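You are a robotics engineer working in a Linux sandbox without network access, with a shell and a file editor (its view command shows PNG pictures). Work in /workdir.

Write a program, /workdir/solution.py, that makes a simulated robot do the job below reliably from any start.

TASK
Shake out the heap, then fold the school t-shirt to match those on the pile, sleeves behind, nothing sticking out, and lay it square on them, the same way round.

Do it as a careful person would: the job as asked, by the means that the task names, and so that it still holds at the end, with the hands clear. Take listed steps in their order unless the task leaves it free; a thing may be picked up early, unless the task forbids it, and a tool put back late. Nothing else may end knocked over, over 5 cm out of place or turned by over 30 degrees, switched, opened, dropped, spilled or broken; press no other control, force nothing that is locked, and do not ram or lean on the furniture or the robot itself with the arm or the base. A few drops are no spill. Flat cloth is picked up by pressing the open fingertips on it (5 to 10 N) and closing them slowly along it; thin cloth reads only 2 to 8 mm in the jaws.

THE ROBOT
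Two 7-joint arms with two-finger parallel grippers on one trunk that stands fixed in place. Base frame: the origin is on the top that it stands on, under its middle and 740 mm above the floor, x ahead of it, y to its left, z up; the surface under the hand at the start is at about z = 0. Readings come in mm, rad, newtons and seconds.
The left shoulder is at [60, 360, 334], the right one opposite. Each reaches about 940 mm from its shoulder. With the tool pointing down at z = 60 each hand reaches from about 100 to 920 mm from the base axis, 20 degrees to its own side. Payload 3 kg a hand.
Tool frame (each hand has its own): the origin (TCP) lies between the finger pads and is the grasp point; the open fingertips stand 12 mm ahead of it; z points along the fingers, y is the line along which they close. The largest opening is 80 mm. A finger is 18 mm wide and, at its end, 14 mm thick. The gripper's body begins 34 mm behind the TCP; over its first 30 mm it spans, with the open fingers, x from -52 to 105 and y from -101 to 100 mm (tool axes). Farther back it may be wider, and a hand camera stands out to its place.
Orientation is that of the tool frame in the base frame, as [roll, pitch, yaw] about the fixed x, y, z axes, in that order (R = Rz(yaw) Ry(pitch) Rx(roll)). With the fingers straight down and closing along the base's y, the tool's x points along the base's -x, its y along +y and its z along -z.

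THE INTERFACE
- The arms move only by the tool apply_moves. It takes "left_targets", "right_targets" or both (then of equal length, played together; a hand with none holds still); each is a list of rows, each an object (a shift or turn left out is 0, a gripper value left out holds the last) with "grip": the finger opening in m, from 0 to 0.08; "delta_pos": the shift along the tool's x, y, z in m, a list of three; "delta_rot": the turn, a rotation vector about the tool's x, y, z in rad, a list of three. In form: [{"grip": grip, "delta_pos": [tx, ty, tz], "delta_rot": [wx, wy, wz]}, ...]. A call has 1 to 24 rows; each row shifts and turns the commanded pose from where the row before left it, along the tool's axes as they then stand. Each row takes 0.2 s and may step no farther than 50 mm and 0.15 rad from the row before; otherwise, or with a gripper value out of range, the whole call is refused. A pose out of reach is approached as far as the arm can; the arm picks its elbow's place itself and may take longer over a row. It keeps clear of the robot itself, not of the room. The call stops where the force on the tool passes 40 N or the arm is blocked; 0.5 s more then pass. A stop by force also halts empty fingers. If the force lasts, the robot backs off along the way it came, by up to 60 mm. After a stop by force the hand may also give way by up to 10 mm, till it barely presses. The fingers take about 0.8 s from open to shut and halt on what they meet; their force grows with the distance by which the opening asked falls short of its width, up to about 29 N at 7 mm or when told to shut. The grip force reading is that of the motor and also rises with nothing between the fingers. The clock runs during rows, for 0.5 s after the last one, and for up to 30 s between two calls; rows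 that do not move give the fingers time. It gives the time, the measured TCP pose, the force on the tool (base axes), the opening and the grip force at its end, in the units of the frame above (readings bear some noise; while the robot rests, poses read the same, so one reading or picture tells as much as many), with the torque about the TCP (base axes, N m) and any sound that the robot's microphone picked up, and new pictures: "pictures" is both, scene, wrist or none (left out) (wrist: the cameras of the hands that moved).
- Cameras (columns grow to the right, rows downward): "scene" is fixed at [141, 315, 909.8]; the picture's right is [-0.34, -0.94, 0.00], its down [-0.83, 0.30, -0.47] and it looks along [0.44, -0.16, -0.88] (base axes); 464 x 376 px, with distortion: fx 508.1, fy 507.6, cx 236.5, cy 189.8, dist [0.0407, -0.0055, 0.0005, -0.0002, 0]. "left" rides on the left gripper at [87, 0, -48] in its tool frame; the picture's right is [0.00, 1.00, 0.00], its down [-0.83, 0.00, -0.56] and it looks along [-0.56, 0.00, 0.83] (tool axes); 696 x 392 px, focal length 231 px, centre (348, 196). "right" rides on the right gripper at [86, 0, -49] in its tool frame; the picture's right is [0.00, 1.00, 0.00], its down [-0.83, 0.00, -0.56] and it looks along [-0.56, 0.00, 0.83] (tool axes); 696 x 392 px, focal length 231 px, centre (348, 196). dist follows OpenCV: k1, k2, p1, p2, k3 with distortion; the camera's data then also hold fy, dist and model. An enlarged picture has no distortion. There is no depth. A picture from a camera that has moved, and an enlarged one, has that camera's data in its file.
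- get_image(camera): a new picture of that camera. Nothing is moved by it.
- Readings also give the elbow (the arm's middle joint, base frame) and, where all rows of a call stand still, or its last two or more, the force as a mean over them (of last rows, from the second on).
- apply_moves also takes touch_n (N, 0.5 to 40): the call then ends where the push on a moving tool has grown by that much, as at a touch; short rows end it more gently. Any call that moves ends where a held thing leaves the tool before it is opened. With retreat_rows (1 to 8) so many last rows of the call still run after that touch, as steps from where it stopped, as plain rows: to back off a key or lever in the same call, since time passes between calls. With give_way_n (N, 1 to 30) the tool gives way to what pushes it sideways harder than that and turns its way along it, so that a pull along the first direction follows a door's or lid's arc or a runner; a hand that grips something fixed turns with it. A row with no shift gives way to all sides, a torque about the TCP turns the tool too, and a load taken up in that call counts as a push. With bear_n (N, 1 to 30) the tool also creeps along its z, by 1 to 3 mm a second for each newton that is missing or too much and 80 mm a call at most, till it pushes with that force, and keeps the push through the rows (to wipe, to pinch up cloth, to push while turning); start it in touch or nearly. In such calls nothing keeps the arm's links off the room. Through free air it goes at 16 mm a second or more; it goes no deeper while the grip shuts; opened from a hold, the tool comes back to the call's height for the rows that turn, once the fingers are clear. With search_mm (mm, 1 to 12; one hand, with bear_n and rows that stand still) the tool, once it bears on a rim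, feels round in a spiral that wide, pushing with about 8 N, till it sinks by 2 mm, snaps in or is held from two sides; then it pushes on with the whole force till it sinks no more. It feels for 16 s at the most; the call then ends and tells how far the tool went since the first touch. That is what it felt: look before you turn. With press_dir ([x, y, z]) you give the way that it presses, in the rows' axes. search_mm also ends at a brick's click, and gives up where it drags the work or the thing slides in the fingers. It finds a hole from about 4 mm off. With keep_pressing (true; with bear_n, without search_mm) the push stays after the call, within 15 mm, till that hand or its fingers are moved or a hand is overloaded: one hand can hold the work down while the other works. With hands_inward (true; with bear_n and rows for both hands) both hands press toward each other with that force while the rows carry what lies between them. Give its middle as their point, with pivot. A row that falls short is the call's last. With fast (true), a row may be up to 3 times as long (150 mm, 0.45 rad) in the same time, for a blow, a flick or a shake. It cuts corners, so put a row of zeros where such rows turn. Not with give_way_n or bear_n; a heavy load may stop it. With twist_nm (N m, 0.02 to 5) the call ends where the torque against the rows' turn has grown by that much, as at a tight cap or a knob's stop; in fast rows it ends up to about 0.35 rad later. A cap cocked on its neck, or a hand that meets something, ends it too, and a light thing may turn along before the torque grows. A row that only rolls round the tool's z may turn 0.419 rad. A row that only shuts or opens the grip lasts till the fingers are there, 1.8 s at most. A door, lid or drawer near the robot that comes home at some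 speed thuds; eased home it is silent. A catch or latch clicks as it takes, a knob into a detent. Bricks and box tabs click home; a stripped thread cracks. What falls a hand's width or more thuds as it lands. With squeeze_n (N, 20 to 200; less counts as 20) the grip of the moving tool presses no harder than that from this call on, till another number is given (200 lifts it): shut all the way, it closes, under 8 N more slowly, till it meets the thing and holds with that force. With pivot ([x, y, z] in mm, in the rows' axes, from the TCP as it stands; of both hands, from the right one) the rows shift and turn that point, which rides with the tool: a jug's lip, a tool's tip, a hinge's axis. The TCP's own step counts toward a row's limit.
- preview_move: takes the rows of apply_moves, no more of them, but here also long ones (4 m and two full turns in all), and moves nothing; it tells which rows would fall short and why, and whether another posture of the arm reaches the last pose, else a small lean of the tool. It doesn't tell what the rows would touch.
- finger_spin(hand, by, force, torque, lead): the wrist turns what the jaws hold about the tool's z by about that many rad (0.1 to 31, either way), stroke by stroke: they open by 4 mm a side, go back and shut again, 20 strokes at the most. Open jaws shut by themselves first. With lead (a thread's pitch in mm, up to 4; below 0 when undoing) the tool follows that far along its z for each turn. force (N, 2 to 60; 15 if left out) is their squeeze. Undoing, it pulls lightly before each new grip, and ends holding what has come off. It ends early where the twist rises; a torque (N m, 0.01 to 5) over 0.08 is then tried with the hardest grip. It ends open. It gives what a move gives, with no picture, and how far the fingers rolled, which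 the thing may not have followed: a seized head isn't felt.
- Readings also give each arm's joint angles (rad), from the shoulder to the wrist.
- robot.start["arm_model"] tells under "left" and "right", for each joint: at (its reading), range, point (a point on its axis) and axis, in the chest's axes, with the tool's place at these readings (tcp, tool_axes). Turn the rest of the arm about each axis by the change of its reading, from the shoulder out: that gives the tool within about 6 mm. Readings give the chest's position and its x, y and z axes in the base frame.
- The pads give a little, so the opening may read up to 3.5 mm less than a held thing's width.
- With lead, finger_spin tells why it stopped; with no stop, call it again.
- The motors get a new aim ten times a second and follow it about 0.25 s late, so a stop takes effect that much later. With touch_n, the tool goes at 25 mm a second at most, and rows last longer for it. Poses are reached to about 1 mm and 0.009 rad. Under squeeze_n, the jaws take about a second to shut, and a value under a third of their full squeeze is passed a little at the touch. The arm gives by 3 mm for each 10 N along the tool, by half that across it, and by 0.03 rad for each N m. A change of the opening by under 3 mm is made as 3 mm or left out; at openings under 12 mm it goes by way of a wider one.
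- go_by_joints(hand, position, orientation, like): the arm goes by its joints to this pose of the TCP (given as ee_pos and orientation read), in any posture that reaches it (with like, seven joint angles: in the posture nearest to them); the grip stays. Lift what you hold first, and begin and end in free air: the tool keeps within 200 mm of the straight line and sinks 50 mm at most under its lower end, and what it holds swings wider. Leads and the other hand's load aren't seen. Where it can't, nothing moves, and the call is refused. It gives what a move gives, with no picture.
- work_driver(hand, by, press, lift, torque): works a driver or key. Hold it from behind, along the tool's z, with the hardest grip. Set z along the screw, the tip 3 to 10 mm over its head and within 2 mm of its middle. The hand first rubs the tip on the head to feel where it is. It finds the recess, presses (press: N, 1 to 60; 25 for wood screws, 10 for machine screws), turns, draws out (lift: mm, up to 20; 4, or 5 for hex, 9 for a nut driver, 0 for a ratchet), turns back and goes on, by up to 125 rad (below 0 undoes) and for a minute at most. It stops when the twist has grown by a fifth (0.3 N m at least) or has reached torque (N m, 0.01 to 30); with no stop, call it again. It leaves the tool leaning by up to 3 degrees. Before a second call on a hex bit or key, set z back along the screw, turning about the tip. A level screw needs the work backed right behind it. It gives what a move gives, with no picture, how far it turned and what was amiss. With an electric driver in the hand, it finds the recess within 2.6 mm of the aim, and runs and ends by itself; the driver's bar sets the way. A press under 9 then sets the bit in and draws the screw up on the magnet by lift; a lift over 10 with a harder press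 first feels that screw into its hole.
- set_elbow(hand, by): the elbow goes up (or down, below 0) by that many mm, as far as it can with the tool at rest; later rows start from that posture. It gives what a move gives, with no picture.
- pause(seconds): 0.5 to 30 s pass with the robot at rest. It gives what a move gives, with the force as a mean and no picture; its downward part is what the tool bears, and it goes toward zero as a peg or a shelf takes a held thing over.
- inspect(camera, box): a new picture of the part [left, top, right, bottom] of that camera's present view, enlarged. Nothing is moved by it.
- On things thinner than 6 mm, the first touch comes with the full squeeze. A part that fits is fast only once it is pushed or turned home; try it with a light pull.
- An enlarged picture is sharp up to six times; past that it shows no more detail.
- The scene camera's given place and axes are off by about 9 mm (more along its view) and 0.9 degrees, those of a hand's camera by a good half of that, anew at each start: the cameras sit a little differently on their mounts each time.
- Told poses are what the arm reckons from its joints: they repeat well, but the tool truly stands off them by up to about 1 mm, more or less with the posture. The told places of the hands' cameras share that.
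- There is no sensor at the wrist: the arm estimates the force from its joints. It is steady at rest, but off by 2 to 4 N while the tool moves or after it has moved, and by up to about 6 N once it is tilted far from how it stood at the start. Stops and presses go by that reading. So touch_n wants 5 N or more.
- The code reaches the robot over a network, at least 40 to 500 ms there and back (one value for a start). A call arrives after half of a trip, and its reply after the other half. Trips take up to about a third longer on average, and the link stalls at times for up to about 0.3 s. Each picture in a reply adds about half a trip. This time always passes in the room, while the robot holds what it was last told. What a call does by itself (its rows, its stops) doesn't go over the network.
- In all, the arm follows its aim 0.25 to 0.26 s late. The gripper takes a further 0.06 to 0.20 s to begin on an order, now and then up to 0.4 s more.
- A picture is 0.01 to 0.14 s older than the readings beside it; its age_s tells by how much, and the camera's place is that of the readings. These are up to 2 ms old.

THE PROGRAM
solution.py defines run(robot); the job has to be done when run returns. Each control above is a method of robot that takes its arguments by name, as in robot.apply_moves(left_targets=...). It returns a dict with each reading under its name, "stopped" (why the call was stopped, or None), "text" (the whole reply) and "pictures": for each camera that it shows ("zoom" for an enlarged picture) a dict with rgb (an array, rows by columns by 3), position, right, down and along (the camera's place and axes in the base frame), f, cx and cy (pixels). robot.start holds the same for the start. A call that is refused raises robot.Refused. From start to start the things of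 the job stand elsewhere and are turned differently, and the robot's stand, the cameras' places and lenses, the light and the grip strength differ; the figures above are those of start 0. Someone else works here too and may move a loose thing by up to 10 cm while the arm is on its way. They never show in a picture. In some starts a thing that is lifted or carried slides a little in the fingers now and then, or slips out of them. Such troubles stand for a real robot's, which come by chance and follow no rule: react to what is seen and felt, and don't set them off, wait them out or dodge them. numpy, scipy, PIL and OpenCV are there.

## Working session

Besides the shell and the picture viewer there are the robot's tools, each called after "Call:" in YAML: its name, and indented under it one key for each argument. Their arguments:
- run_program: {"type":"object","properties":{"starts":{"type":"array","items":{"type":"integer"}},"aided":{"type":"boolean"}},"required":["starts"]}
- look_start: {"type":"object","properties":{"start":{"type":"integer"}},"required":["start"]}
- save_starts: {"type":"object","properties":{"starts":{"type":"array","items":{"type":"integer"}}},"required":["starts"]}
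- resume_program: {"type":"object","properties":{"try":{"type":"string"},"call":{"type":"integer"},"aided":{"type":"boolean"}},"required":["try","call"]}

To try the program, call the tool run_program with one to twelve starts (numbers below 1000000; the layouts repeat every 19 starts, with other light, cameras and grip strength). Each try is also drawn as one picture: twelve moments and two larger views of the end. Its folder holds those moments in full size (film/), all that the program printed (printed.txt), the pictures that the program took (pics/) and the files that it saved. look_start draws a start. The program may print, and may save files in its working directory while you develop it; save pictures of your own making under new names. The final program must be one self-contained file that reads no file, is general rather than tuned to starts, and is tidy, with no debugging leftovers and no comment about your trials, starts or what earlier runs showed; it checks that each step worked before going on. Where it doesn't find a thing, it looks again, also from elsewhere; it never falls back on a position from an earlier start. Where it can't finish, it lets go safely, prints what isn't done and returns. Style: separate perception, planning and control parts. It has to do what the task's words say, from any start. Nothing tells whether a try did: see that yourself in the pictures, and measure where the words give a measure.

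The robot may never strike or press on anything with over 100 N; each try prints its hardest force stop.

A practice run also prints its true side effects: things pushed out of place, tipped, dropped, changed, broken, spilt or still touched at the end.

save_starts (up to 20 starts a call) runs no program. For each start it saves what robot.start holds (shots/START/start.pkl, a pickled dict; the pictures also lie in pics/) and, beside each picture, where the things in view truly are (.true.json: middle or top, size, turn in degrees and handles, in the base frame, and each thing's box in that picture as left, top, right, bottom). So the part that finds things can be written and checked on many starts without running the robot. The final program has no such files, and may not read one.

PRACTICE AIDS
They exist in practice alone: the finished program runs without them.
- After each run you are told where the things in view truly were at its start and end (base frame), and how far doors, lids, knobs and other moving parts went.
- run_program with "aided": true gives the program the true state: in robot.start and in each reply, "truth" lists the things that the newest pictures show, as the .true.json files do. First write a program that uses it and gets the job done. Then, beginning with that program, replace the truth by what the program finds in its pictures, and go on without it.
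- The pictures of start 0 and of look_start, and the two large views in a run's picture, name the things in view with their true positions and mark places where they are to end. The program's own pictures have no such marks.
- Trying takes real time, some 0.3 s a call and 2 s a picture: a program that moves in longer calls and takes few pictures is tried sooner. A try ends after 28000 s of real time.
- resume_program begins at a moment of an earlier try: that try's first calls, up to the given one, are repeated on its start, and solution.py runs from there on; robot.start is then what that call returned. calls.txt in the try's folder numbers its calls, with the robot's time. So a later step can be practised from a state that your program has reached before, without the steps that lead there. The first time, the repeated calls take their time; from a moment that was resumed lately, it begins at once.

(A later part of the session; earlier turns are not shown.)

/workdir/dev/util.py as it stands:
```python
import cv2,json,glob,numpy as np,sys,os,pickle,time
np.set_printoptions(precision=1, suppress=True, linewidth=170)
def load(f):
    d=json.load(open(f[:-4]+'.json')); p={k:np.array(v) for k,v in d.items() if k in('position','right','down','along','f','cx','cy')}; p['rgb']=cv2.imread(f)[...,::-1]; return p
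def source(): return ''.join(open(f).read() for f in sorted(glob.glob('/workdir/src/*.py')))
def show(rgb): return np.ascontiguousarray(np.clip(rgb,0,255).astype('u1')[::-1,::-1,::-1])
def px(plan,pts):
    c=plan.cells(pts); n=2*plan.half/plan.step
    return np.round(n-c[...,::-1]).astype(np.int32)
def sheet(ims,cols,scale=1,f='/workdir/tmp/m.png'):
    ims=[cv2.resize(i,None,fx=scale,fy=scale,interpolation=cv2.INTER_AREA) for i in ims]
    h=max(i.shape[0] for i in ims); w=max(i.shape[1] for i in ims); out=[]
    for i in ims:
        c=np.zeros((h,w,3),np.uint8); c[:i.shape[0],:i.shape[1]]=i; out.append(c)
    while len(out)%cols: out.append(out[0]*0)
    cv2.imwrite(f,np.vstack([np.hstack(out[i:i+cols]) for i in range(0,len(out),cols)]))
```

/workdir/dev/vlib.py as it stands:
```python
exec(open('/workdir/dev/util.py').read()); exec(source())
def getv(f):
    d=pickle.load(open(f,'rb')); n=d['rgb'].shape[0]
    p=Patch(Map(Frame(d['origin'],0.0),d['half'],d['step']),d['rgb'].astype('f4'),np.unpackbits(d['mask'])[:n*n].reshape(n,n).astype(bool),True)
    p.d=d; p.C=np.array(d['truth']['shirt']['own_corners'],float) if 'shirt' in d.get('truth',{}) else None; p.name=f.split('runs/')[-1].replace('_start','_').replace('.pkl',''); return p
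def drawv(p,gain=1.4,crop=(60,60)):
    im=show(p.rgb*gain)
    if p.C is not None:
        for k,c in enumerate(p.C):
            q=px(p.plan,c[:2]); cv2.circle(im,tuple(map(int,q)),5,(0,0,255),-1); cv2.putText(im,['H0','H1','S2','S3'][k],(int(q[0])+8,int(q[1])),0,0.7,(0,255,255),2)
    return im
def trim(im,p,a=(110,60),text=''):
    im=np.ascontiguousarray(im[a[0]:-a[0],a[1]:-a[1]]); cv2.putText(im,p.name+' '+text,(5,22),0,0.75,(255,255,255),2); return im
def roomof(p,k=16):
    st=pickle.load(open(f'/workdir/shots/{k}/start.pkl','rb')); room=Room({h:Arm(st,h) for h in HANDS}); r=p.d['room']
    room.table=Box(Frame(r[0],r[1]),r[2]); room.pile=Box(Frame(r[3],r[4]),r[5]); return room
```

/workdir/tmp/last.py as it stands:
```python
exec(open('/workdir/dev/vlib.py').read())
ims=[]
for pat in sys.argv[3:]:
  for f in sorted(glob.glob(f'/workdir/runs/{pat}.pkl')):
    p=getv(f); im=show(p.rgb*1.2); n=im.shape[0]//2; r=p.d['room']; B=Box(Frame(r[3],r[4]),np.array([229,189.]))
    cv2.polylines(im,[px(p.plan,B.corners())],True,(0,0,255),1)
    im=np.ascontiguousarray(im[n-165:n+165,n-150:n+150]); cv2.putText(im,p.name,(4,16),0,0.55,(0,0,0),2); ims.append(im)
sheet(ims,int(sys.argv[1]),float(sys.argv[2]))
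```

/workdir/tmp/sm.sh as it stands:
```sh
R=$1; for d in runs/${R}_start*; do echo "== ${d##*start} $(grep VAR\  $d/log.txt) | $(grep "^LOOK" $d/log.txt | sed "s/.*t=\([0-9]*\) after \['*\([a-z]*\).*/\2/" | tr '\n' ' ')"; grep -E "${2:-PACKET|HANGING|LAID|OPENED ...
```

```bash
cd /workdir; python tmp/last.py 4 1.3 056_start104/v09 056_start105/v09 056_start107/v10 056_start89/v10 056_start90/v10 056_start94/v09 056_start97/v12; cp tmp/m.png tmp/m1.png; bash tmp/sm.sh 056; ls runs/056_start89
```

```text
== 103 VAR SLEEVE 30.0 RELEASE 0 |   shake ends hem hem shoulders fold fold fold fold fold 
   SWEEP {'left': 25, 'right': 30}
   SWEEP {'left': 25, 'right': 30}
   SWEEP {'left': 52, 'right': 25}
   PACKET [455.   35.1] 5.3 [227.4 175.2] excess 9 disc [-2.5  5.1] fill 0.96 []
PRINT Looking again: a hand fell short of its way
PRINT Not done: the shirt is not folded and on the pile
== 104 VAR SLEEVE 30.0 RELEASE 2 |   shake ends shoulders fold fold fold fold stack 
   SWEEP {'left': 25, 'right': 25}
   SWEEP {'left': 25, 'right': 30}
   SWEEP {'left': 52, 'right': 40}
   PACKET [462.1  65.2] 5.5 [221.3 189.1] excess 8 disc [-6.5 -0.2] fill 0.97 []
   HANGING H0[-98  38 253] H1[-106  -41  252] S2[-99   6 228] S3[-117   50  182] N[-80  -5 244] C[-121   -3  188] top 274.0
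   LAID H0[45 38 89] H1[ 33 -42  84] S2[44  6 62] S3[-10  56  63] N[62 -8 87] C[-13  -2  68] top 113.0
   OPENED H0[54 38 88] H1[ 33 -41  82] S2[44  7 59] S3[-12  56  63] N[72 -8 80] C[-13  -2  67] top 111.0
   ONPILE H0[85 55 60] H1[ 66 -46  66] S2[48  6 54] S3[ 6 63 66] N[126  -2  39] C[ 7 -1 64] top 88.0
   PACKET [ 342.7 -366.8] 0.9 [231.8 196.5] excess 9 disc [14.7 -0.7] fill 0.96 []
PRINT Not done: over the pile's edge, off the pile's middle
== 105 VAR SLEEVE 30.0 RELEASE 0 |   shake ends shoulders fold fold fold fold stack 
   PACKET [ 320.4 -320.9] -3.3 [215.2 178.8] excess 4 disc [-13.4   2. ] fill 0.96 False
   SWEEP {'left': 25, 'right': 30}
   SWEEP {'left': 30, 'right': 25}
   SWEEP {'left': 52, 'right': 40}
   PACKET [485.2  65.9] 5.0 [219.7 191.5] excess 7 disc [-11.3 -17.3] fill 0.96 []
   HANGING H0[-99  74 246] H1[-106  -49  250] S2[-121  -27  233] S3[-132  -27  203] N[-95 -26 238] C[-119  -10  187] top 276.0
   LAID H0[44 74 84] H1[ 39 -50  84] S2[ 38 -27  60] S3[ -3 -26  65] N[ 60 -28  76] C[-11  -9  66] top 112.0
   OPENED H0[53 72 83] H1[ 39 -50  82] S2[ 41 -27  57] S3[ -5 -26  65] N[ 68 -30  63] C[-11  -9  66] top 110.0
   ONPILE H0[69 76 72] H1[ 63 -53  60] S2[ 42 -27  57] S3[ -3 -28  64] N[ 76 -54  51] C[ -8 -12  64] top 96.0
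   PACKET [ 317.2 -331.5] -7.3 [208.  204.8] excess 8 disc [ -4.8 -13.5] fill 0.93 []
PRINT Not done: over the pile's edge, off the pile's middle
== 107 VAR SLEEVE 30.0 RELEASE 2 |   shake ends shoulders shoulders fold fold fold fold stack 
   SWEEP {'left': 25, 'right': 30}
   SWEEP {'left': 30, 'right': 25}
   SWEEP {'left': 52, 'right': 40}
   PACKET [447.3 -31.6] 11.1 [237.2 185.1] excess 9 disc [ 1.7 -5.7] fill 0.94 []
   HANGING H0[-114   26  248] H1[19 54 51] S2[-84 -17 186] S3[-116  -22  182] N[-91   5 253] C[-108   18  168] top 288.0
   LAID H0[55 25 58] H1[15 55 50] S2[ 25 -14  58] S3[-15 -11  70] N[69  2 80] C[-17  16  69] top 112.0
   OPENED H0[56 27 55] H1[14 55 50] S2[ 24 -13  59] S3[-17 -10  69] N[77  3 73] C[-20  17  69] top 109.0
   ONPILE H0[57 27 55] H1[15 55 51] S2[ 25 -14  60] S3[-17 -10  70] N[104  -4  51] C[-15  17  66] top 102.0
   PACKET [ 300.3 -484.5] -16.8 [231.7 190.7] excess 8 disc [ 20.1 -10.8] fill 0.92 []
PRINT Not done: off the pile's middle, turned
== 89 VAR SLEEVE 0.0 RELEASE 0 |   shake ends shoulders shoulders fold fold fold fold stack 
   SWEEP {'left': 25, 'right': 25}
   SWEEP {'left': 0, 'right': 25}
   SWEEP {'left': 52, 'right': 52}
   PACKET [422.4   4.5] -11.4 [232.8 189.8] excess 10 disc [3.7 8.2] fill 0.94 []
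   HANGING H0[-87  25 265] H1[-92 -41 251] S2[-107 -107  219] S3[-84  59 193] N[-58  -1 241] C[-98  -6 193] top 281.0
   LAID H0[40 24 90] H1[ 38 -42  75] S2[  14 -110   68] S3[ 5 64 59] N[68 -4 79] C[-7 -6 67] top 114.0
   OPENED H0[45 22 89] H1[ 38 -41  74] S2[  11 -110   70] S3[ 3 64 60] N[75 -5 74] C[-8 -6 67] top 110.0
   ONPILE H0[75 20 60] H1[ 54 -41  58] S2[  13 -110   69] S3[ 4 64 60] N[ 93 -15  52] C[-3 -7 64] top 92.0
   PACKET [ 303.2 -353.7] -12.2 [219.2 189.9] excess 11 disc [1.3 7.8] fill 0.95 []
PRINT Done: the shirt lies folded on the pile.
== 90 VAR SLEEVE 30.0 RELEASE 1 |   shake ends hem shoulders fold fold fold fold stack 
   PACKET [ 319.8 -435.1] -29.0 [211.3 175.3] excess 4 disc [-13.    1.8] fill 0.96 False
   SWEEP {'left': 25, 'right': 30}
   SWEEP {'left': 25, 'right': 30}
   SWEEP {'left': 52, 'right': 40}
   PACKET [484.5  32.2] 1.2 [210.5 191.3] excess 14 disc [5.5 3.2] fill 0.96 ['something sticks out']
   HANGING H0[-86  26 238] H1[-106  -22  239] S2[-106   -7  207] S3[-127  -12  182] N[-89 -14 240] C[-114  -10  183] top 269.0
   LAID H0[50 28 85] H1[ 28 -23  84] S2[20 -3 61] S3[-18  -9  71] N[ 46 -17  91] C[-16  -6  70] top 121.0
   OPENED H0[65 21 58] H1[ 47 -24  73] S2[20 -3 61] S3[-17 -10  71] N[ 87 -17  51] C[-11  -7  66] top 97.0
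   ONPILE H0[65 22 58] H1[ 47 -24  73] S2[20 -3 61] S3[-18  -9  71] N[ 87 -17  51] C[-11  -6  66] top 97.0
   PACKET [ 316.3 -436.6] -31.0 [206.5 193.2] excess 6 disc [9.7 6.5] fill 0.95 []
PRINT Not done: off the pile's middle
== 91 VAR SLEEVE 30.0 RELEASE 1 |   shake ends sleeves hem shoulders fold fold fold fold fold 
   SWEEP {'left': 25, 'right': 30}
   SWEEP {'left': 25, 'right': 30}
   SWEEP {'left': 40, 'right': 40}
   PACKET [451.2  47.9] 2.3 [229.7 191.4] excess 10 disc [8.6 4.3] fill 0.95 []
PRINT Looking again: a hand fell short of its way
PRINT Not done: the shirt is not folded and on the pile
== 92 VAR SLEEVE 0.0 RELEASE 1 |   shake ends hem shoulders fold fold fold fold fold 
   SWEEP {'left': 25, 'right': 0}
   SWEEP {'left': 25, 'right': 0}
   SWEEP {'left': 52, 'right': 40}
   PACKET [496.8  38.4] 0.5 [233.4 194.7] excess 2 disc [-12.6   9.5] fill 0.97 []
PRINT Looking again: a hand fell short of its way
PRINT Looking again: no cloth between the fingers
PRINT Not done: the shirt is not folded and on the pile
== 94 VAR SLEEVE 0.0 RELEASE 1 |   shake ends shoulders fold fold fold fold stack 
   SWEEP {'left': 0, 'right': 25}
   SWEEP {'left': 25, 'right': 0}
   SWEEP {'left': 40, 'right': 40}
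   PACKET [494.7  51.4] -1.5 [221.6 185.6] excess 7 disc [-4.2  1.9] fill 0.96 []
   HANGING H0[-98  40 244] H1[-103  -35  259] S2[-121   21  247] S3[-119   41  199] N[-89 -11 226] C[-117    5  193] top 270.0
   LAID H0[44 40 83] H1[ 37 -33  95] S2[22 19 77] S3[-4 38 57] N[58 -8 71] C[-10   3  68] top 111.0
   OPENED H0[68 38 66] H1[ 63 -32  75] S2[32 19 79] S3[-4 37 58] N[76 -9 51] C[-6  3 65] top 96.0
   ONPILE H0[68 38 66] H1[ 63 -32  75] S2[32 19 79] S3[-4 37 58] N[76 -9 51] C[-6  3 65] top 96.0
   PACKET [ 309.9 -413.2] 3.0 [207.8 185.4] excess 7 disc [4.6 1.3] fill 0.97 []
PRINT Done: the shirt lies folded on the pile.
== 95 VAR SLEEVE 0.0 RELEASE 2 |   shake ends shoulders fold fold fold fold fold 
   SWEEP {'left': 25, 'right': 0}
   SWEEP {'left': 25, 'right': 0}
   SWEEP {'left': 52, 'right': 25}
   PACKET [475.   57.6] 6.9 [219.4 194.1] excess 8 disc [-12.9  -9.6] fill 0.96 []
   PACKET [ 312.9 -461.2] -8.5 [213.9 177.4] excess 5 disc [-13.    1.7] fill 0.96 []
PRINT Looking again: a hand fell short of its way
PRINT Not done: the shirt is not folded and on the pile
== 97 VAR SLEEVE 0.0 RELEASE 2 |   shake ends shoulders shoulders hem shoulders fold fold fold fold stack 
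   SWEEP {'left': 25, 'right': 0}
   SWEEP {'left': 25, 'right': 0}
   SWEEP {'left': 52, 'right': 52}
   PACKET [440.6  35.2] 1.0 [237.7 221.2] excess 8 disc [ 1.4 16. ] fill 0.88 ['width']
   HANGING H0[ 27 165   9] H1[65 36 51] S2[-106  -70  225] S3[-91  91 170] N[-79  37 237] C[-84  38 145] top 281.0
   LAID H0[ 27 166  10] H1[65 36 51] S2[ 40 -87  55] S3[-15  70  62] N[74 38 55] C[-22  37  59] top 105.0
   OPENED H0[ 27 166  10] H1[65 36 51] S2[ 38 -87  55] S3[-16  70  62] N[72 37 51] C[-22  36  58] top 104.0
   ONPILE H0[ 27 166  10] H1[65 36 51] S2[ 35 -91  54] S3[-16  71  62] N[72 37 51] C[-22  36  57] top 94.0
PRINT Not done: the shirt is not folded
== 98 VAR SLEEVE 0.0 RELEASE 0 |   shake ends shoulders fold fold fold fold 
   PACKET [ 284.3 -310.1] 17.0 [213.3 178.2] excess 5 disc [-14.    1.8] fill 0.97 False
   SWEEP {'left': 25, 'right': 0}
   SWEEP {'left': 25, 'right': 25}
   SWEEP {'left': 52, 'right': 25}
   PACKET [441.8  69.9] 1.4 [223.5 190.8] excess 4 disc [ 8.7 -0.1] fill 0.95 []
PRINT Looking again: a hand fell short of its way
PRINT Not done: the shirt is not folded
calls.txt
film
film.png
log.txt
pics
printed.txt
solution.py
v00.pkl
v01.pkl
v02.pkl
v03.pkl
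v04.pkl
v05.pkl
v06.pkl
v07.pkl
v08.pkl
v09.pkl
v10.pkl
```

View /workdir/tmp/m1.png

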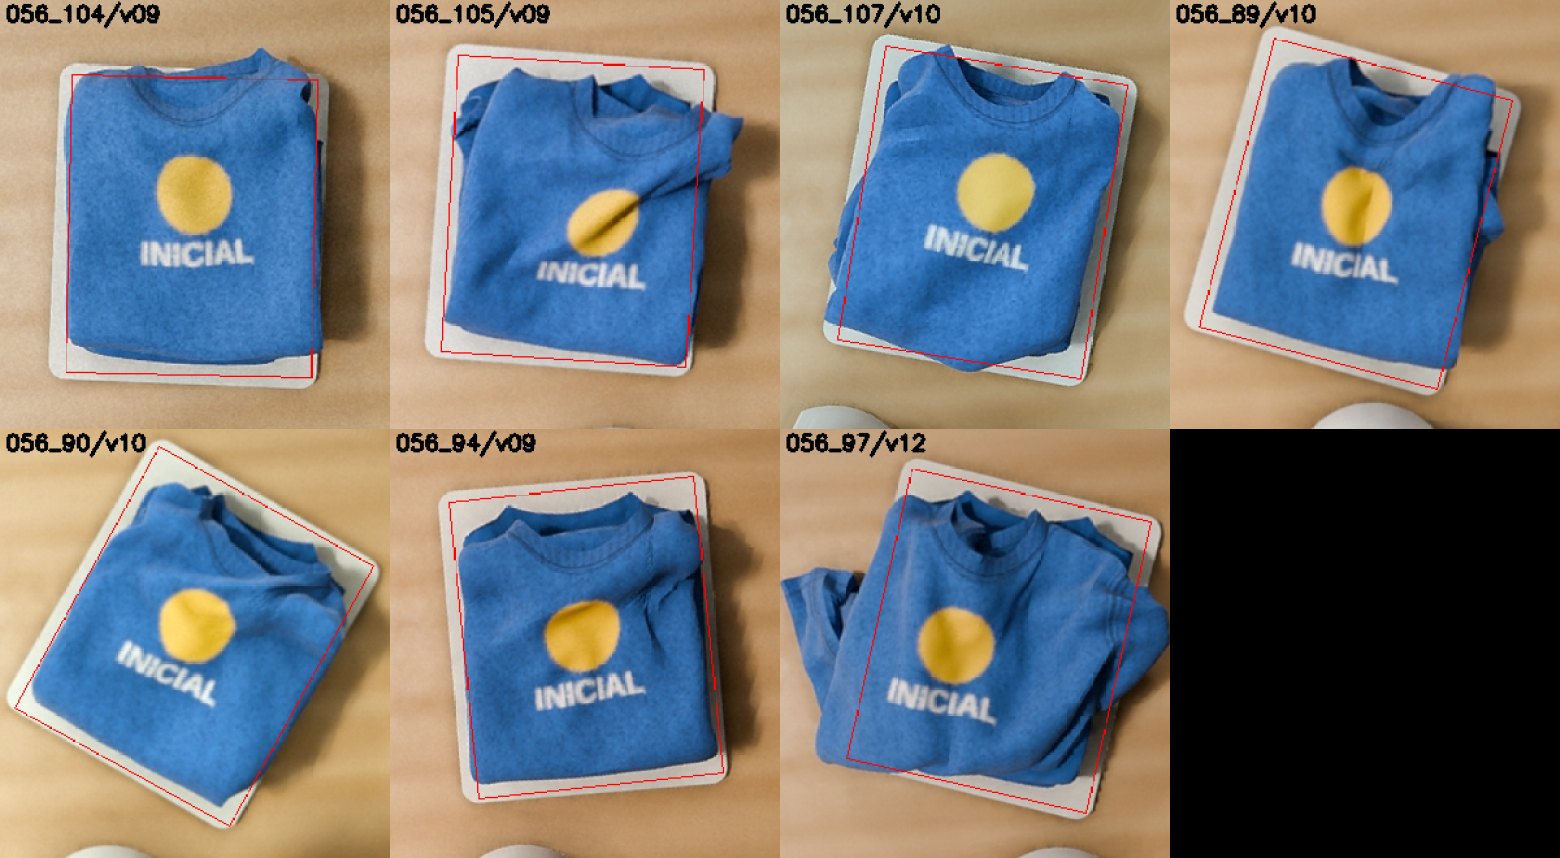

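```bash
cd /workdir; cat dev/hooks.py | head -120; cat dev/trace.py; for s in 95 91 92 103 98; do echo == $s; grep -n -B6 -A6 "meet the other" runs/056_start$s/log.txt | cut -c1-260 | tail -16; done
```

```text
# dev hooks
import builtins, pickle, time, traceback, os
np.set_printoptions(precision=1, suppress=True, linewidth=200)
T0=time.time()
def log(*a):
    with open('log.txt','a') as f: builtins.print(*a,file=f)
class Spy:
    def __init__(s,robot): s.r=robot; s.start=robot.start; s.Refused=robot.Refused; s.n=0; s.truth={}; s.note(robot.start)
    def note(s,r):
        for t in r.get('truth') or []:
            k=t['name']
            if k.startswith('folded'): k+=' top' if t['centre'][2]>30 else ' low'
            s.truth['shirt' if 'own_corners' in t else k]=t
    def __getattr__(s,name):
        def f(**kw):
            r=getattr(s.r,name)(**kw); s.n+=1; s.note(r)
            if name=='preview_move': log('   ',r['text'][:300].replace('\n','|')); return r
            if name not in('get_image','inspect'):
                hs=[h for h in HANDS if h+'_targets' in kw or kw.get('hand')==h]
                log(f"#{s.n} {name[:5]} {[k for k in kw if 'targets' not in k and k not in('position','orientation','like')] or ''} t={r['time']:.0f}/{time.time()-T0:.0f}",*[f"{h[0]}:{np.round(r[h+'_ee_pos']).astype(int)} F{np.round(r[h+'_wrist_force']).astype(int)} w{r[h+'_grip_width']} q{np.round(r[h+'_joint angles'],1) if abs(r[h+'_joint angles'][2])>0.9 or 'approach' in r['text'] else ''}" for h in hs],(r['stopped'] or '')[:150],*[l[:200] for l in r['text'].split('\n') if 'approach' in l])
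            return r
        return f
def keep(name,patch,spy,**more):
    pickle.dump(dict(origin=patch.plan.frame.origin,half=patch.plan.half,step=patch.plan.step,rgb=np.clip(patch.rgb,0,255).astype('u1'),mask=np.packbits(patch.mask),truth=dict(spy.truth),call=spy.n,**more),open(name+'.pkl','wb'))
def resumed(robot,k=16):
    if 'arm_model' not in robot.start:
        st=pickle.load(open(f'/workdir/shots/{k}/start.pkl','rb'))
        for key in ('arm_model','chest axes','chest position'): robot.start[key]=st[key]
    return Spy(robot)
def shirt(spy):
    t=spy.truth.get('shirt')
    if t: log('   shirt',t['own_corners'],'neck',t['neck'],'open',t['lies_open'],'top',t['top_z'],'c',t['centre'],[(k[-3:],v['centre'][:2],v.get('turn')) for k,v in spy.truth.items() if k.startswith('folded')])
def snap(name,picture,centre,half,z,step=1.0):
    rgb,_=Map(Frame(np.array(centre,float),0.0),half,step).draw(picture,z); cv2.imwrite(name+'.png',np.clip(rgb,0,255).astype('u1')[::-1,::-1,::-1])
def variant():
    k=0
    while True:
        try: os.mkdir(f'/workdir/tmp/var{k}'); log('VARIANT',k); return k
        except FileExistsError: k+=1
def job_from(spy,folder,view):
    d=pickle.load(open(f'/workdir/runs/{folder}/{view}.pkl','rb')); r=d['room']; job=Job(spy)
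    job.room.table=Box(Frame(r[0],r[1]),r[2]); job.room.pile=Box(Frame(r[3],r[4]),r[5]); job.size=r[5]+SOFT_EDGE; job.steps=list(d['steps'])
    n=d['rgb'].shape[0]; p=Patch(Map(Frame(d['origin'],0.0),d['half'],d['step']),d['rgb'].astype('f4'),np.unpackbits(d['mask'])[:n*n].reshape(n,n).astype(bool),True)
    job.where=p.centre; job.place=Frame(np.array([570.,0]),0.); spy.truth.update(d['truth']); job.hands.mounts.update(d.get('mounts',{})); return job,p
def local_truth(spy,frame,tag):
    t=spy.truth['shirt']; P=np.array(t['own_corners']+[t['neck'],t['centre']],float)
    log('  ',tag,*[f"{n}{np.round(np.r_[frame.local(q[:2]),q[2]]).astype(int)}" for n,q in zip(('H0','H1','S2','S3','N','C'),P)],'top',t['top_z'])
_run=run
def run(robot):
    spy=Spy(robot) if 'arm_model' in robot.start else resumed(robot); count=[0]; depth=[0]
    global print
    def print(*a): builtins.print(*a); log('PRINT',*a)
    def wrap_look(name):
        old=getattr(Job,name)
        def f(self,*a):
            p=old(self,*a); k=count[0]; count[0]+=1
            keep(f'v{k:02d}',p,spy,steps=list(self.steps),kind=name,mounts=self.hands.mounts,room=(self.room.table.frame.origin,self.room.table.frame.angle,self.room.table.size,self.room.pile.frame.origin,self.room.pile.frame.angle,self.room.pile.size))
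            name=='look_at_pile' and 'shirt' in spy.truth and self.on_pile and local_truth(spy,self.room.pile.frame,'ONPILE')
            log(f'LOOK v{k:02d} {name}{a} call {spy.n} t={self.hands.reading["time"]:.0f} after {self.steps[-1:]} area {p.area:.0f}'); shirt(spy)
            try:
                s=find_shirt(p); q=find_packet(p)
                if s: log(f'   SHIRT hem {s.hem.origin} {s.hem.angle:.2f} w {s.width:.0f} L {s.length:.0f} face {s.face()} flat {s.is_flat(0)} corners {[round(norm(s.corner(q)-[0,q*s.width/2])) for q in SIDES]} neck {s.neck():.0f} sleeves {s.sleeve(1)} {s.sleeve(-1)}')
                if q: log(f'   PACKET {q.box.frame.origin} {np.degrees(q.box.frame.angle):.1f} {q.box.size} excess {q.excess:.0f} disc {q.disc} fill {p.area/q.box.size.prod():.2f}',self.size is not None and q.faults(self.size))
            except Exception: log(traceback.format_exc())
            return p
        setattr(Job,name,f)
    wrap_look('look'); wrap_look('look_at_pile')
    def wrap_fn(name,show):
        old=globals()[name]
        def f(*a,**k):
            t=time.time(); depth[0]+=1
            try: r=old(*a,**k)
            finally: depth[0]-=1
            if not depth[0]: log(f'   {name} {time.time()-t:.1f}s',r and show(r))
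            return r
        globals()[name]=f
    wrap_fn('folding_place',lambda q:(q.origin,round(q.angle,2))); wrap_fn('plan_lay_on_pile',len); wrap_fn('plan_half_fold',lambda r:(round(r[0]),{h:k[[2,-3],:2].round().tolist() for h,k in r[1].items()},'drag',r[2],'fold',round(r[3]))); wrap_fn('find_neck',lambda q:(q.origin,round(q.angle,2))); wrap_fn('plan_lift',lambda r:(round(r[0]),{h:k[2] for h,k in r[1].items()},r[2]))
    wrap_fn('plan_side_fold',lambda r:(round(r[0]),{h:k[2] for h,k in r[1].items()})); wrap_fn('plan_spread',lambda r:(r[2].origin,round(r[2].angle,2))); wrap_fn('realign',lambda r:(r.hem.origin,round(r.hem.angle,2),round(r.length),r.reach(1,np.arange(20,400,40)),r.reach(-1,np.arange(20,400,40))))
    for nm in ('lay_flat','spread'):
        def mk(old,nm):
            def f(self,a,fr,*m): log('   STEP',self.steps[-1],fr.origin,round(fr.angle,2),{h:np.round(self.room.arms[h].eased(k[2]),2) for h,k in a.items()}); return old(self,a,fr,*m)
            return f
        setattr(Job,nm,mk(getattr(Job,nm),nm))
    old_cf=Hands.could_follow
    def cf(self,paths,step): r=old_cf(self,paths,step); log('   PREVIEW',r,{h:np.round(k[1],2).tolist() for h,k in paths.items()}); return r
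    Hands.could_follow=cf
    old_put=Job.put_down
    def put(self,ways,*a):
        if self.on_pile:
            for h in HANDS: spy.get_image(camera=h)
            local_truth(spy,self.room.pile.frame,'HANGING')
        return old_put(self,ways,*a)
    Job.put_down=put
    old_line=Job.fold_line
    def fl(self,s,side): r=old_line(self,s,side); log('   LINE',side,r,'edges',s.edge(1),s.edge(-1)); return r
    Job.fold_line=fl
    try: (globals().get('main') or _run)(spy)
    except Exception: log(traceback.format_exc())
    log('END')
== 95
123-   PACKET [ 312.9 -461.2] -8.5 [213.9 177.4] excess 5 disc [-13.    1.7] fill 0.96 []
124-   plan_lift 0.0s (44, {'left': array([497.9, 136. ,  23. ,   4.8,   0.1,  -0.2]), 'right': array([516. , -13.1,  23. ,   1.7,   0.1,   0.2])}, np.float64(147.83759289277603))
125-#101 apply  t=233/845 l:[538 141 179] F[1 1 2] w79.9 q r:[ 352 -605  420] F[2 0 1] w79.9 q 
126-#102 apply  t=238/849 l:[537 140  97] F[1 0 1] w79.9 q r:[554  -8  99] F[ 0 -1  2] w79.9 q 
127-#103 apply  t=240/853 l:[537 141  29] F[-1  0  1] w79.9 q r:[554  -8  28] F[-1  1  2] w79.9 q 
128-#104 apply ['bear_n'] t=244/883 l:[499 135  22] F[ 1 -2  8] w10.6 q r:[517 -12  22] F[0 2 8] w9.2 q 
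129:#105 apply  t=249/924 l:[ 355 -342  249] F[ 0 -6  0] w9.6 q[ 0.9  0.8  0.4  1.3 -0.2  1.1 -0.4] r:[ 332 -508  253] F[0 7 1] w8.6 q[-0.7 -0.6  0.2  2.9  0.3  1.  -2.2]  left hand out of reach, approached as far as the arm can: row 21 (row 21: the arm would 
130-PRINT Looking again: a hand fell short of its way
131-#106 apply  t=254/968 l:[413 144  48] F[ 0 -7  3] w9.6 q r:[393 -23  48] F[2 5 2] w8.6 q[-1.5 -0.6  2.3  2.3  1.   0.7 -1.4] 
132-#107 apply  t=256/986 l:[414 141  48] F[ 1 -1  1] w49.5 q r:[393 -22  48] F[ 1 -1  0] w50.2 q[-1.5 -0.6  2.3  2.3  1.   0.7 -1.4] 
133-#108 apply  t=257/993 l:[412 146 122] F[0 1 0] w49.5 q[-1.   0.4  1.4  2.7 -0.8  0.4 -0.6] r:[391 -24 121] F[0 0 2] w50.2 q[-1.3 -0.4  2.1  2.4  0.7  0.7 -1.2] 
134-#109 apply  t=258/999 l:[413 146 181] F[0 0 0] w49.5 q[-1.4  0.5  1.8  2.7 -0.7  0.6 -0.7] 
135-#110 go_by ['hand'] t=262/1004 l:[413 146 181] F[ 0  1 -1] w49.5 q 
== 91
158-   PACKET [ 305.5 -519.2] 10.1 [214.4 178.4] excess 5 disc [-13.6   1.5] fill 0.96 []
159-   plan_lift 0.0s (46, {'left': array([485. , 123. ,  23. ,   4.8,   0.1,  -0.2]), 'right': array([490.9, -24.3,  23. ,   1.6,   0.1,   0.2])}, np.float64(157.66660376929093))
160-#129 apply  t=281/945 l:[524 123 183] F[ 0 -2  0] w79.9 q r:[ 352 -604  420] F[-1 -1  2] w79.7 q 
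161-#130 apply  t=287/950 l:[523 125  97] F[ 1 -2  0] w79.9 q r:[528 -21 100] F[0 0 3] w79.7 q 
162-#131 apply  t=288/955 l:[524 124  29] F[ 0 -2  0] w79.9 q r:[531 -23  28] F[ 0 -1  2] w75.6 q 
163-#132 apply ['bear_n'] t=293/988 l:[486 123  21] F[ 2 -3  7] w9.4 q r:[492 -24  20] F[-2  0  5] w7.4 q 
164:#133 apply  t=296/1021 l:[ 373 -246  259] F[ 0 -5  2] w9.1 q[ 0.7  0.5  0.4  1.6 -0.   1.  -0.3] r:[ 385 -410  261] F[0 1 2] w7.2 q[-0.6 -0.5  0.4  2.7  0.4  1.1 -2.2]  left hand out of reach, approached as far as the arm can: row 17 (row 17: the arm would
165-PRINT Looking again: a hand fell short of its way
166-#134 apply  t=300/1051 l:[393 145  47] F[ 0 -7  3] w9.1 q r:[406 -22  44] F[-1  1  3] w7.2 q 
167-#135 apply  t=302/1070 l:[392 144  45] F[ 0 -4  0] w49.7 q r:[406 -23  44] F[-2 -2  2] w49.7 q 
168-#136 apply  t=303/1078 l:[392 145 121] F[-1 -6  1] w49.7 q r:[406 -23 120] F[-1 -2  1] w49.7 q[-0.3  0.4  1.   2.4 -0.3  0.7 -0.7] 
169-#137 apply  t=304/1085 r:[406 -23 180] F[-2 -1  1] w49.7 q[-0.4  0.3  1.2  2.3 -0.2  0.8 -0.8] 
170-#138 go_by ['hand'] t=307/1091 r:[406 -23 180] F[-2  0  0] w49.7 q 
== 92
140-   PACKET [ 312.1 -461.3] -7.3 [214.7 178.4] excess 4 disc [-13.4   1.8] fill 0.96 []
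141-   plan_lift 0.0s (38, {'left': array([534.8, 114.1,  23. ,   4.7,   0.1,  -0.2]), 'right': array([536.2, -36.6,  23. ,   1.6,   0.1,   0.2])}, np.float64(161.4215475934502))
142-#114 apply  t=291/900 l:[575 114 181] F[0 1 0] w79.8 q r:[ 350 -605  421] F[ 0 -1  0] w80.0 q 
143-#115 apply  t=298/905 l:[573 115  97] F[1 1 1] w79.8 q r:[577 -38  97] F[-1  0  0] w80.0 q 
144-#116 apply  t=300/911 l:[574 115  29] F[ 1 -1  0] w79.8 q r:[574 -35  29] F[-2  0 -1] w80.0 q 
145-#117 apply ['bear_n'] t=304/936 l:[535 113  21] F[2 0 7] w7.4 q r:[536 -34  20] F[1 0 7] w9.5 q 
146:#118 apply  t=309/973 l:[ 359 -340  265] F[ 0 -5  0] w6.9 q[ 0.9  0.7  0.4  1.2 -0.2  1.1 -0.4] r:[ 331 -510  264] F[1 7 0] w9.5 q[-0.9 -0.7  0.3  2.8  0.4  1.1 -2.3]  left hand out of reach, approached as far as the arm can: row 21 (row 21: the arm would 
147-PRINT Looking again: a hand fell short of its way
148-#119 apply  t=314/1015 l:[414 144  45] F[-1 -5  1] w6.9 q r:[387 -25  45] F[1 5 3] w9.5 q[-1.3 -0.7  2.2  2.3  1.1  0.8 -1.5] 
149-#120 apply  t=316/1036 l:[415 142  46] F[0 0 0] w49.9 q r:[388 -24  46] F[-1  0  2] w49.5 q[-1.3 -0.7  2.2  2.3  1.1  0.8 -1.5] 
150-#121 apply  t=318/1045 l:[413 148 120] F[1 1 0] w49.9 q[-1.   0.5  1.4  2.7 -0.9  0.4 -0.6] r:[387 -26 118] F[-1  0 -1] w49.5 q[-1.1 -0.6  1.9  2.4  0.9  0.8 -1.3] 
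151-#122 apply  t=319/1052 l:[413 147 180] F[0 1 0] w49.9 q[-1.4  0.6  1.8  2.7 -0.8  0.6 -0.6] 
152-#123 go_by ['hand'] t=324/1055 l:[413 146 180] F[0 0 0] w49.9 q 
== 103
155-   plan_lift 0.0s None
156-   plan_lift 0.0s (34, {'left': array([484.4, 105.1,  23. ,   4.8,   0.1,  -0.2]), 'right': array([496.7, -28.3,  23. ,   1.7,   0. ,   0.2])}, np.float64(155.3588603925997))
157-#125 apply  t=303/1015 l:[525 109 182] F[-1  1  2] w79.8 q r:[ 351 -605  420] F[-3 -2  1] w79.6 q 
158-#126 apply  t=309/1019 l:[523 110  98] F[-1  1  2] w79.8 q r:[535 -26  97] F[-4 -1  0] w79.6 q 
159-#127 apply  t=311/1028 l:[523 108  29] F[0 2 2] w79.8 q r:[535 -24  29] F[-1 -4  1] w76.8 q 
160-#128 apply ['bear_n'] t=315/1058 l:[485 104  20] F[-2  3  4] w8.8 q r:[497 -27  23] F[ 2 -1  8] w8.4 q 
161:#129 apply  t=318/1094 l:[ 372 -206  257] F[ 0 -1  0] w8.6 q[ 0.6  0.4  0.4  1.8  0.1  0.9 -0.3] r:[ 410 -340  260] F[-3 -1  2] w8.4 q[-0.4 -0.5  0.4  2.7  0.4  1.  -2.1]  left hand out of reach, approached as far as the arm can: row 15 (row 15: the arm wo
162-PRINT Looking again: a hand fell short of its way
163-#130 apply  t=322/1151 l:[381 129  47] F[-1 -1  4] w8.6 q r:[416  -7  46] F[-5  0  4] w8.2 q 
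164-#131 apply  t=327/1193 l:[380 129  47] F[-1  2  2] w50.2 q r:[417  -8  45] F[-2 -1  4] w49.8 q 
165-#132 apply  t=329/1205 l:[380 129 122] F[-2  3  1] w50.2 q r:[416  -7 120] F[-2 -1  1] w49.8 q 
166-#133 apply  t=335/1210 l:[385 554 414] F[0 0 2] w80.0 q r:[470  53 431] F[ 0 -1  1] w80.0 q 
167-#134 apply  t=336/1211 l:[350 604 421] F[ 0 -1  2] w80.0 q r:[477  60 440] F[-2 -2  4] w80.0 q 
== 98
142-   PREVIEW False {'left': [163.19, -267.94, 217.52, -1.28, -0.67, -0.51], 'right': [206.35, -409.33, 217.52, 1.86, 0.0, 0.0]}
143:    left hand would fall short: row 6 (row 6: the arm would meet the other arm; short by 11.0 mm and 0.07 rad; another posture of the arm reaches the last pose)
144-   PREVIEW False {'left': [163.19, -267.94, 217.52, -1.28, -0.31, -0.82], 'right': [206.35, -409.33, 217.52, 1.86, 0.23, 0.33]}
145:    left hand would fall short: row 10, 11 (row 10: the arm would meet the other arm; short by 4.0 mm and 0.035 rad; another posture of the arm reaches the last pose)
146-   PREVIEW False {'left': [163.19, -267.94, 217.52, -1.28, -0.51, -0.79], 'right': [206.35, -409.33, 217.52, 1.86, 0.12, 0.16]}
147:    left hand would fall short: row 6 (row 6: the arm would meet the other arm; short by 10.0 mm and 0.07 rad; another posture of the arm reaches the last pose)
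148-   PREVIEW False {'left': [163.19, -267.94, 217.52, -1.28, -0.67, -0.51], 'right': [206.35, -409.33, 217.52, 1.86, 0.12, 0.16]}
149-    every row is in reach
150-   PREVIEW True {'left': [163.19, -267.94, 217.52, -1.28, -0.51, -0.79], 'right': [206.35, -409.33, 217.52, 1.86, 0.23, 0.33]}
151:#119 apply  t=251/1012 l:[ 190 -261  251] F[-4 -2  1] w9.2 q[ 0.1  0.7  1.3  2.1 -0.   0.5 -0.3] r:[ 224 -404  251] F[2 2 0] w9.5 q[-0.1 -0.8 -0.4  3.  -0.   1.5 -2.1]  left hand out of reach, approached as far as the arm can: row 6 (row 6: the arm would m
152-PRINT Looking again: a hand fell short of its way
153-#120 apply  t=252/1029 l:[ 190 -260   96] F[-3 -2  2] w9.2 q[ 0.3  1.   1.   2.1 -0.1  0.3 -0.4] r:[ 223 -405   95] F[1 2 0] w9.5 q 
154-#121 apply  t=253/1039 l:[ 190 -260   95] F[-4 -2  1] w49.8 q[ 0.3  1.   1.   2.1 -0.1  0.3 -0.4] r:[ 223 -405   94] F[2 1 0] w49.6 q 
155-#122 apply  t=255/1047 l:[ 190 -260  170] F[-3 -1  0] w49.8 q[ 0.2  0.8  1.1  2.1 -0.   0.4 -0.3] r:[ 222 -405  170] F[0 1 0] w49.6 q 
156-#123 apply  t=255/1052 l:[ 190 -260  170] F[-3 -1  1] w49.8 q[ 0.2  0.8  1.1  2.1 -0.   0.4 -0.3] r:[ 223 -405  170] F[0 1 0] w49.6 q 
157-#124 go_by ['hand'] t=257/1063 l:[ 190 -259  170] F[-2 -2  0] w49.8 q 
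```

```bash
cd /workdir; cat tmp/t4.py; cat dev/vlib.py; grep -h "PREVIEW True" runs/05[56]_start*/log.txt | grep -E "\[(1|2)[0-9][0-9]\.[0-9]+, -[2-5]" | cut -c1-200 | head -40
```

```text
exec(open('/workdir/dev/vlib.py').read())
import re,sys
def getroom(k):
    room=roomof(getv(sorted(glob.glob(f'/workdir/runs/0*_start{k}/v01.pkl'))[-1]),k%19); table=room.table
    square = unit(table.frame.angle + np.arange(4) * np.pi / 2)
    known = table.frame.local(np.concatenate([table.corners(), *(foot + 75 * square for foot in room.feet())]))
    room.table = Box.between(table.frame, known.min(0), known.max(0)); return room
if __name__=='__main__':
  for k in map(int,sys.argv[1:]) if sys.argv[1:] else (0,2,3,4,5,6,7,8,9,10,12,13,14,15,16,17,18):
    try: room=getroom(k)
    except Exception as e: print(k,'noroom'); continue
    t=time.time(); size=np.array([222,188.])
    try: P=folding_place(room,size)
    except Trouble as e: print(k,e); continue
    out=f"{k} rim {room.table.corners()[:,0].max():.0f} pile {room.pile.frame.origin} {room.pile.frame.angle:.2f} place {P.origin} {P.angle:.2f} free {room.free(P.world(FLAT_SHIRT)).min():.0f} t{time.time()-t:.1f}"
    S=Shirt(None,P,314)
    sf=[plan_side_fold(room,S,s,90) for s in SIDES]; hf=plan_half_fold(room,S,size); dp=plan_by_hem(room,S,-1,P)
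    out+=f" folds {[x and round(x[0]) for x in sf+[hf,dp]]} drag {norm(hf[1]['left'][3,:2]-hf[1]['left'][2,:2]):.0f}"
    pk=Box(Frame(P.world([-140,0]),P.angle),size); L=plan_lift(room,pk,222,428)
    if L:
        ways=plan_lay_on_pile(room,{h:k[-1] for h,k in L[1].items()},222,L[2]); out+=f" ways {len(ways)}"
        if ways: out+=f" heel {room.pile.frame.local(ways[0]['left'][0,:2])[0]+111:.0f} "+str([np.round(room.arms[h].eased(ways[0][h][1])[4:],2).tolist() for h in HANDS])
    print(out.replace('array','').replace('np.float64',''),flush=True)
exec(open('/workdir/dev/util.py').read()); exec(source())
def getv(f):
    d=pickle.load(open(f,'rb')); n=d['rgb'].shape[0]
    p=Patch(Map(Frame(d['origin'],0.0),d['half'],d['step']),d['rgb'].astype('f4'),np.unpackbits(d['mask'])[:n*n].reshape(n,n).astype(bool),True)
    p.d=d; p.C=np.array(d['truth']['shirt']['own_corners'],float) if 'shirt' in d.get('truth',{}) else None; p.name=f.split('runs/')[-1].replace('_start','_').replace('.pkl',''); return p
def drawv(p,gain=1.4,crop=(60,60)):
    im=show(p.rgb*gain)
    if p.C is not None:
        for k,c in enumerate(p.C):
            q=px(p.plan,c[:2]); cv2.circle(im,tuple(map(int,q)),5,(0,0,255),-1); cv2.putText(im,['H0','H1','S2','S3'][k],(int(q[0])+8,int(q[1])),0,0.7,(0,255,255),2)
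    return im
def trim(im,p,a=(110,60),text=''):
    im=np.ascontiguousarray(im[a[0]:-a[0],a[1]:-a[1]]); cv2.putText(im,p.name+' '+text,(5,22),0,0.75,(255,255,255),2); return im
def roomof(p,k=16):
    st=pickle.load(open(f'/workdir/shots/{k}/start.pkl','rb')); room=Room({h:Arm(st,h) for h in HANDS}); r=p.d['room']
    room.table=Box(Frame(r[0],r[1]),r[2]); room.pile=Box(Frame(r[3],r[4]),r[5]); return room
   PREVIEW True {'left': [219.64, -360.28, 223.8, -1.72, -0.16, -0.7], 'right': [194.27, -529.44, 223.8, 1.42, 0.0, 0.0]}
   PREVIEW True {'left': [250.86, -364.96, 208.86, -1.72, -0.13, -0.71], 'right': [225.48, -534.12, 208.86, 1.42, 0.0, 0.0]}
   PREVIEW True {'left': [180.04, -266.57, 214.89, -1.28, -0.66, -0.53], 'right': [221.27, -402.41, 214.89, 1.87, 0.0, 0.0]}
   PREVIEW True {'left': [208.53, -257.92, 201.02, -1.28, -0.63, -0.56], 'right': [249.76, -393.76, 201.02, 1.87, 0.0, 0.0]}
   PREVIEW True {'left': [174.96, -255.4, 217.62, -1.23, -0.69, -0.5], 'right': [226.62, -398.36, 217.62, 1.91, 0.0, 0.0]}
   PREVIEW True {'left': [203.48, -245.09, 203.43, -1.23, -0.66, -0.53], 'right': [255.14, -388.06, 203.43, 1.91, 0.0, 0.0]}
   PREVIEW True {'left': [239.34, -305.24, 223.98, -1.63, -0.28, -0.41], 'right': [230.52, -443.31, 223.98, 1.51, 0.0, 0.0]}
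   PREVIEW True {'left': [270.87, -307.25, 209.02, -1.63, -0.26, -0.42], 'right': [262.05, -445.33, 209.02, 1.51, 0.0, 0.0]}
   PREVIEW True {'left': [233.21, -347.94, 216.74, -1.34, -0.2, -0.6], 'right': [267.56, -493.68, 216.74, 1.79, 0.14, 0.14]}
   PREVIEW True {'left': [262.56, -341.03, 202.65, -1.34, -0.17, -0.61], 'right': [296.91, -486.76, 202.65, 1.79, 0.13, 0.15]}
   PREVIEW True {'left': [198.33, -266.74, 221.9, -1.45, -0.37, -0.34], 'right': [214.24, -399.81, 221.9, 1.69, 0.56, -0.22]}
   PREVIEW True {'left': [229.29, -263.04, 207.19, -1.45, -0.35, -0.36], 'right': [245.2, -396.11, 207.19, 1.69, 0.57, -0.18]}
   PREVIEW True {'left': [237.98, -292.56, 205.28, -1.59, -0.3, -0.4], 'right': [235.11, -436.16, 205.28, 1.55, 0.0, 0.0]}
   PREVIEW True {'left': [265.83, -293.11, 192.56, -1.59, -0.28, -0.41], 'right': [262.96, -436.72, 192.56, 1.55, 0.0, 0.0]}
   PREVIEW True {'left': [210.2, -409.01, 218.09, -1.73, 0.11, -0.87], 'right': [187.57, -544.54, 218.09, 1.41, 0.14, 0.14]}
   PREVIEW True {'left': [240.21, -414.02, 203.84, -1.73, 0.14, -0.86], 'right': [217.57, -549.55, 203.84, 1.41, 0.13, 0.15]}
   PREVIEW True {'left': [195.21, -439.7, 216.71, -1.7, 0.06, -0.87], 'right': [175.64, -586.62, 216.71, 1.44, 0.0, 0.0]}
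   PREVIEW True {'left': [225.09, -443.68, 202.63, -1.7, 0.09, -0.87], 'right': [205.52, -590.6, 202.63, 1.44, 0.0, 0.0]}
   PREVIEW True {'left': [273.4, 95.73, 177.0, -1.76, -0.11, -0.07], 'right': [282.05, -51.07, 186.1, 1.38, -0.1, 0.08]}
   PREVIEW True {'left': [231.6, -290.55, 215.3, -1.58, -0.3, -0.4], 'right': [228.8, -436.07, 215.3, 1.55, 0.0, 0.0]}
   PREVIEW True {'left': [261.45, -291.13, 201.38, -1.58, -0.29, -0.41], 'right': [258.65, -436.64, 201.38, 1.55, 0.0, 0.0]}
   PREVIEW True {'left': [223.27, -241.0, 218.05, -1.63, -0.57, -0.19], 'right': [214.46, -389.94, 218.05, 1.52, 0.84, -0.11]}
   PREVIEW True {'left': [253.63, -242.8, 203.81, -1.63, -0.56, -0.22], 'right': [244.82, -391.74, 203.81, 1.52, 0.84, -0.09]}
   PREVIEW True {'left': [202.81, -403.57, 231.16, -1.72, 0.1, -0.87], 'right': [180.34, -544.36, 231.16, 1.42, 0.15, 0.13]}
   PREVIEW True {'left': [235.43, -408.78, 215.34, -1.72, 0.13, -0.86], 'right': [212.96, -549.57, 215.34, 1.42, 0.13, 0.15]}
   PREVIEW True {'left': [271.23, 108.84, 179.67, -2.01, -0.17, -0.2], 'right': [243.43, -38.97, 186.25, 1.13, -0.25, 0.09]}
   PREVIEW True {'left': [240.21, -255.78, 226.84, -1.83, -0.19, -0.46], 'right': [203.51, -396.13, 226.84, 1.32, 0.85, 0.01]}
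   PREVIEW True {'left': [271.34, -263.92, 211.54, -1.83, -0.17, -0.47], 'right': [234.64, -404.26, 211.54, 1.32, 0.85, 0.01]}
   PREVIEW True {'left': [269.57, -324.77, 204.54, -2.08, -0.42, -0.43], 'right': [198.61, -453.08, 204.54, 1.06, 0.85, -0.07]}
   PREVIEW True {'left': [293.82, -338.18, 191.92, -2.08, -0.41, -0.44], 'right': [222.85, -466.49, 191.92, 1.06, 0.85, -0.06]}
   PREVIEW True {'left': [276.83, 118.17, 184.74, -1.82, -0.1, -0.08], 'right': [278.63, -26.04, 189.64, 1.32, -0.11, 0.07]}
   PREVIEW True {'left': [203.02, -354.31, 215.57, -1.47, -0.12, -0.87], 'right': [217.28, -493.8, 215.57, 1.67, 0.29, 0.28]}
   PREVIEW True {'left': [232.78, -351.26, 201.62, -1.47, -0.08, -0.87], 'right': [247.04, -490.76, 201.62, 1.67, 0.26, 0.3]}
   PREVIEW True {'left': [257.65, 116.72, 183.33, -1.8, -0.1, -0.08], 'right': [265.38, -32.72, 178.66, 1.34, -0.11, 0.07]}
   PREVIEW True {'left': [224.18, -199.67, 231.75, -1.8, -0.17, -0.1], 'right': [185.25, -371.52, 231.75, 1.35, 0.84, 0.11]}
   PREVIEW True {'left': [256.51, -207.0, 215.86, -1.8, -0.17, -0.11], 'right': [217.58, -378.85, 215.86, 1.35, 0.85, 0.09]}
   PREVIEW True {'left': [163.19, -267.94, 217.52, -1.28, -0.51, -0.79], 'right': [206.35, -409.33, 217.52, 1.86, 0.23, 0.33]}
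```

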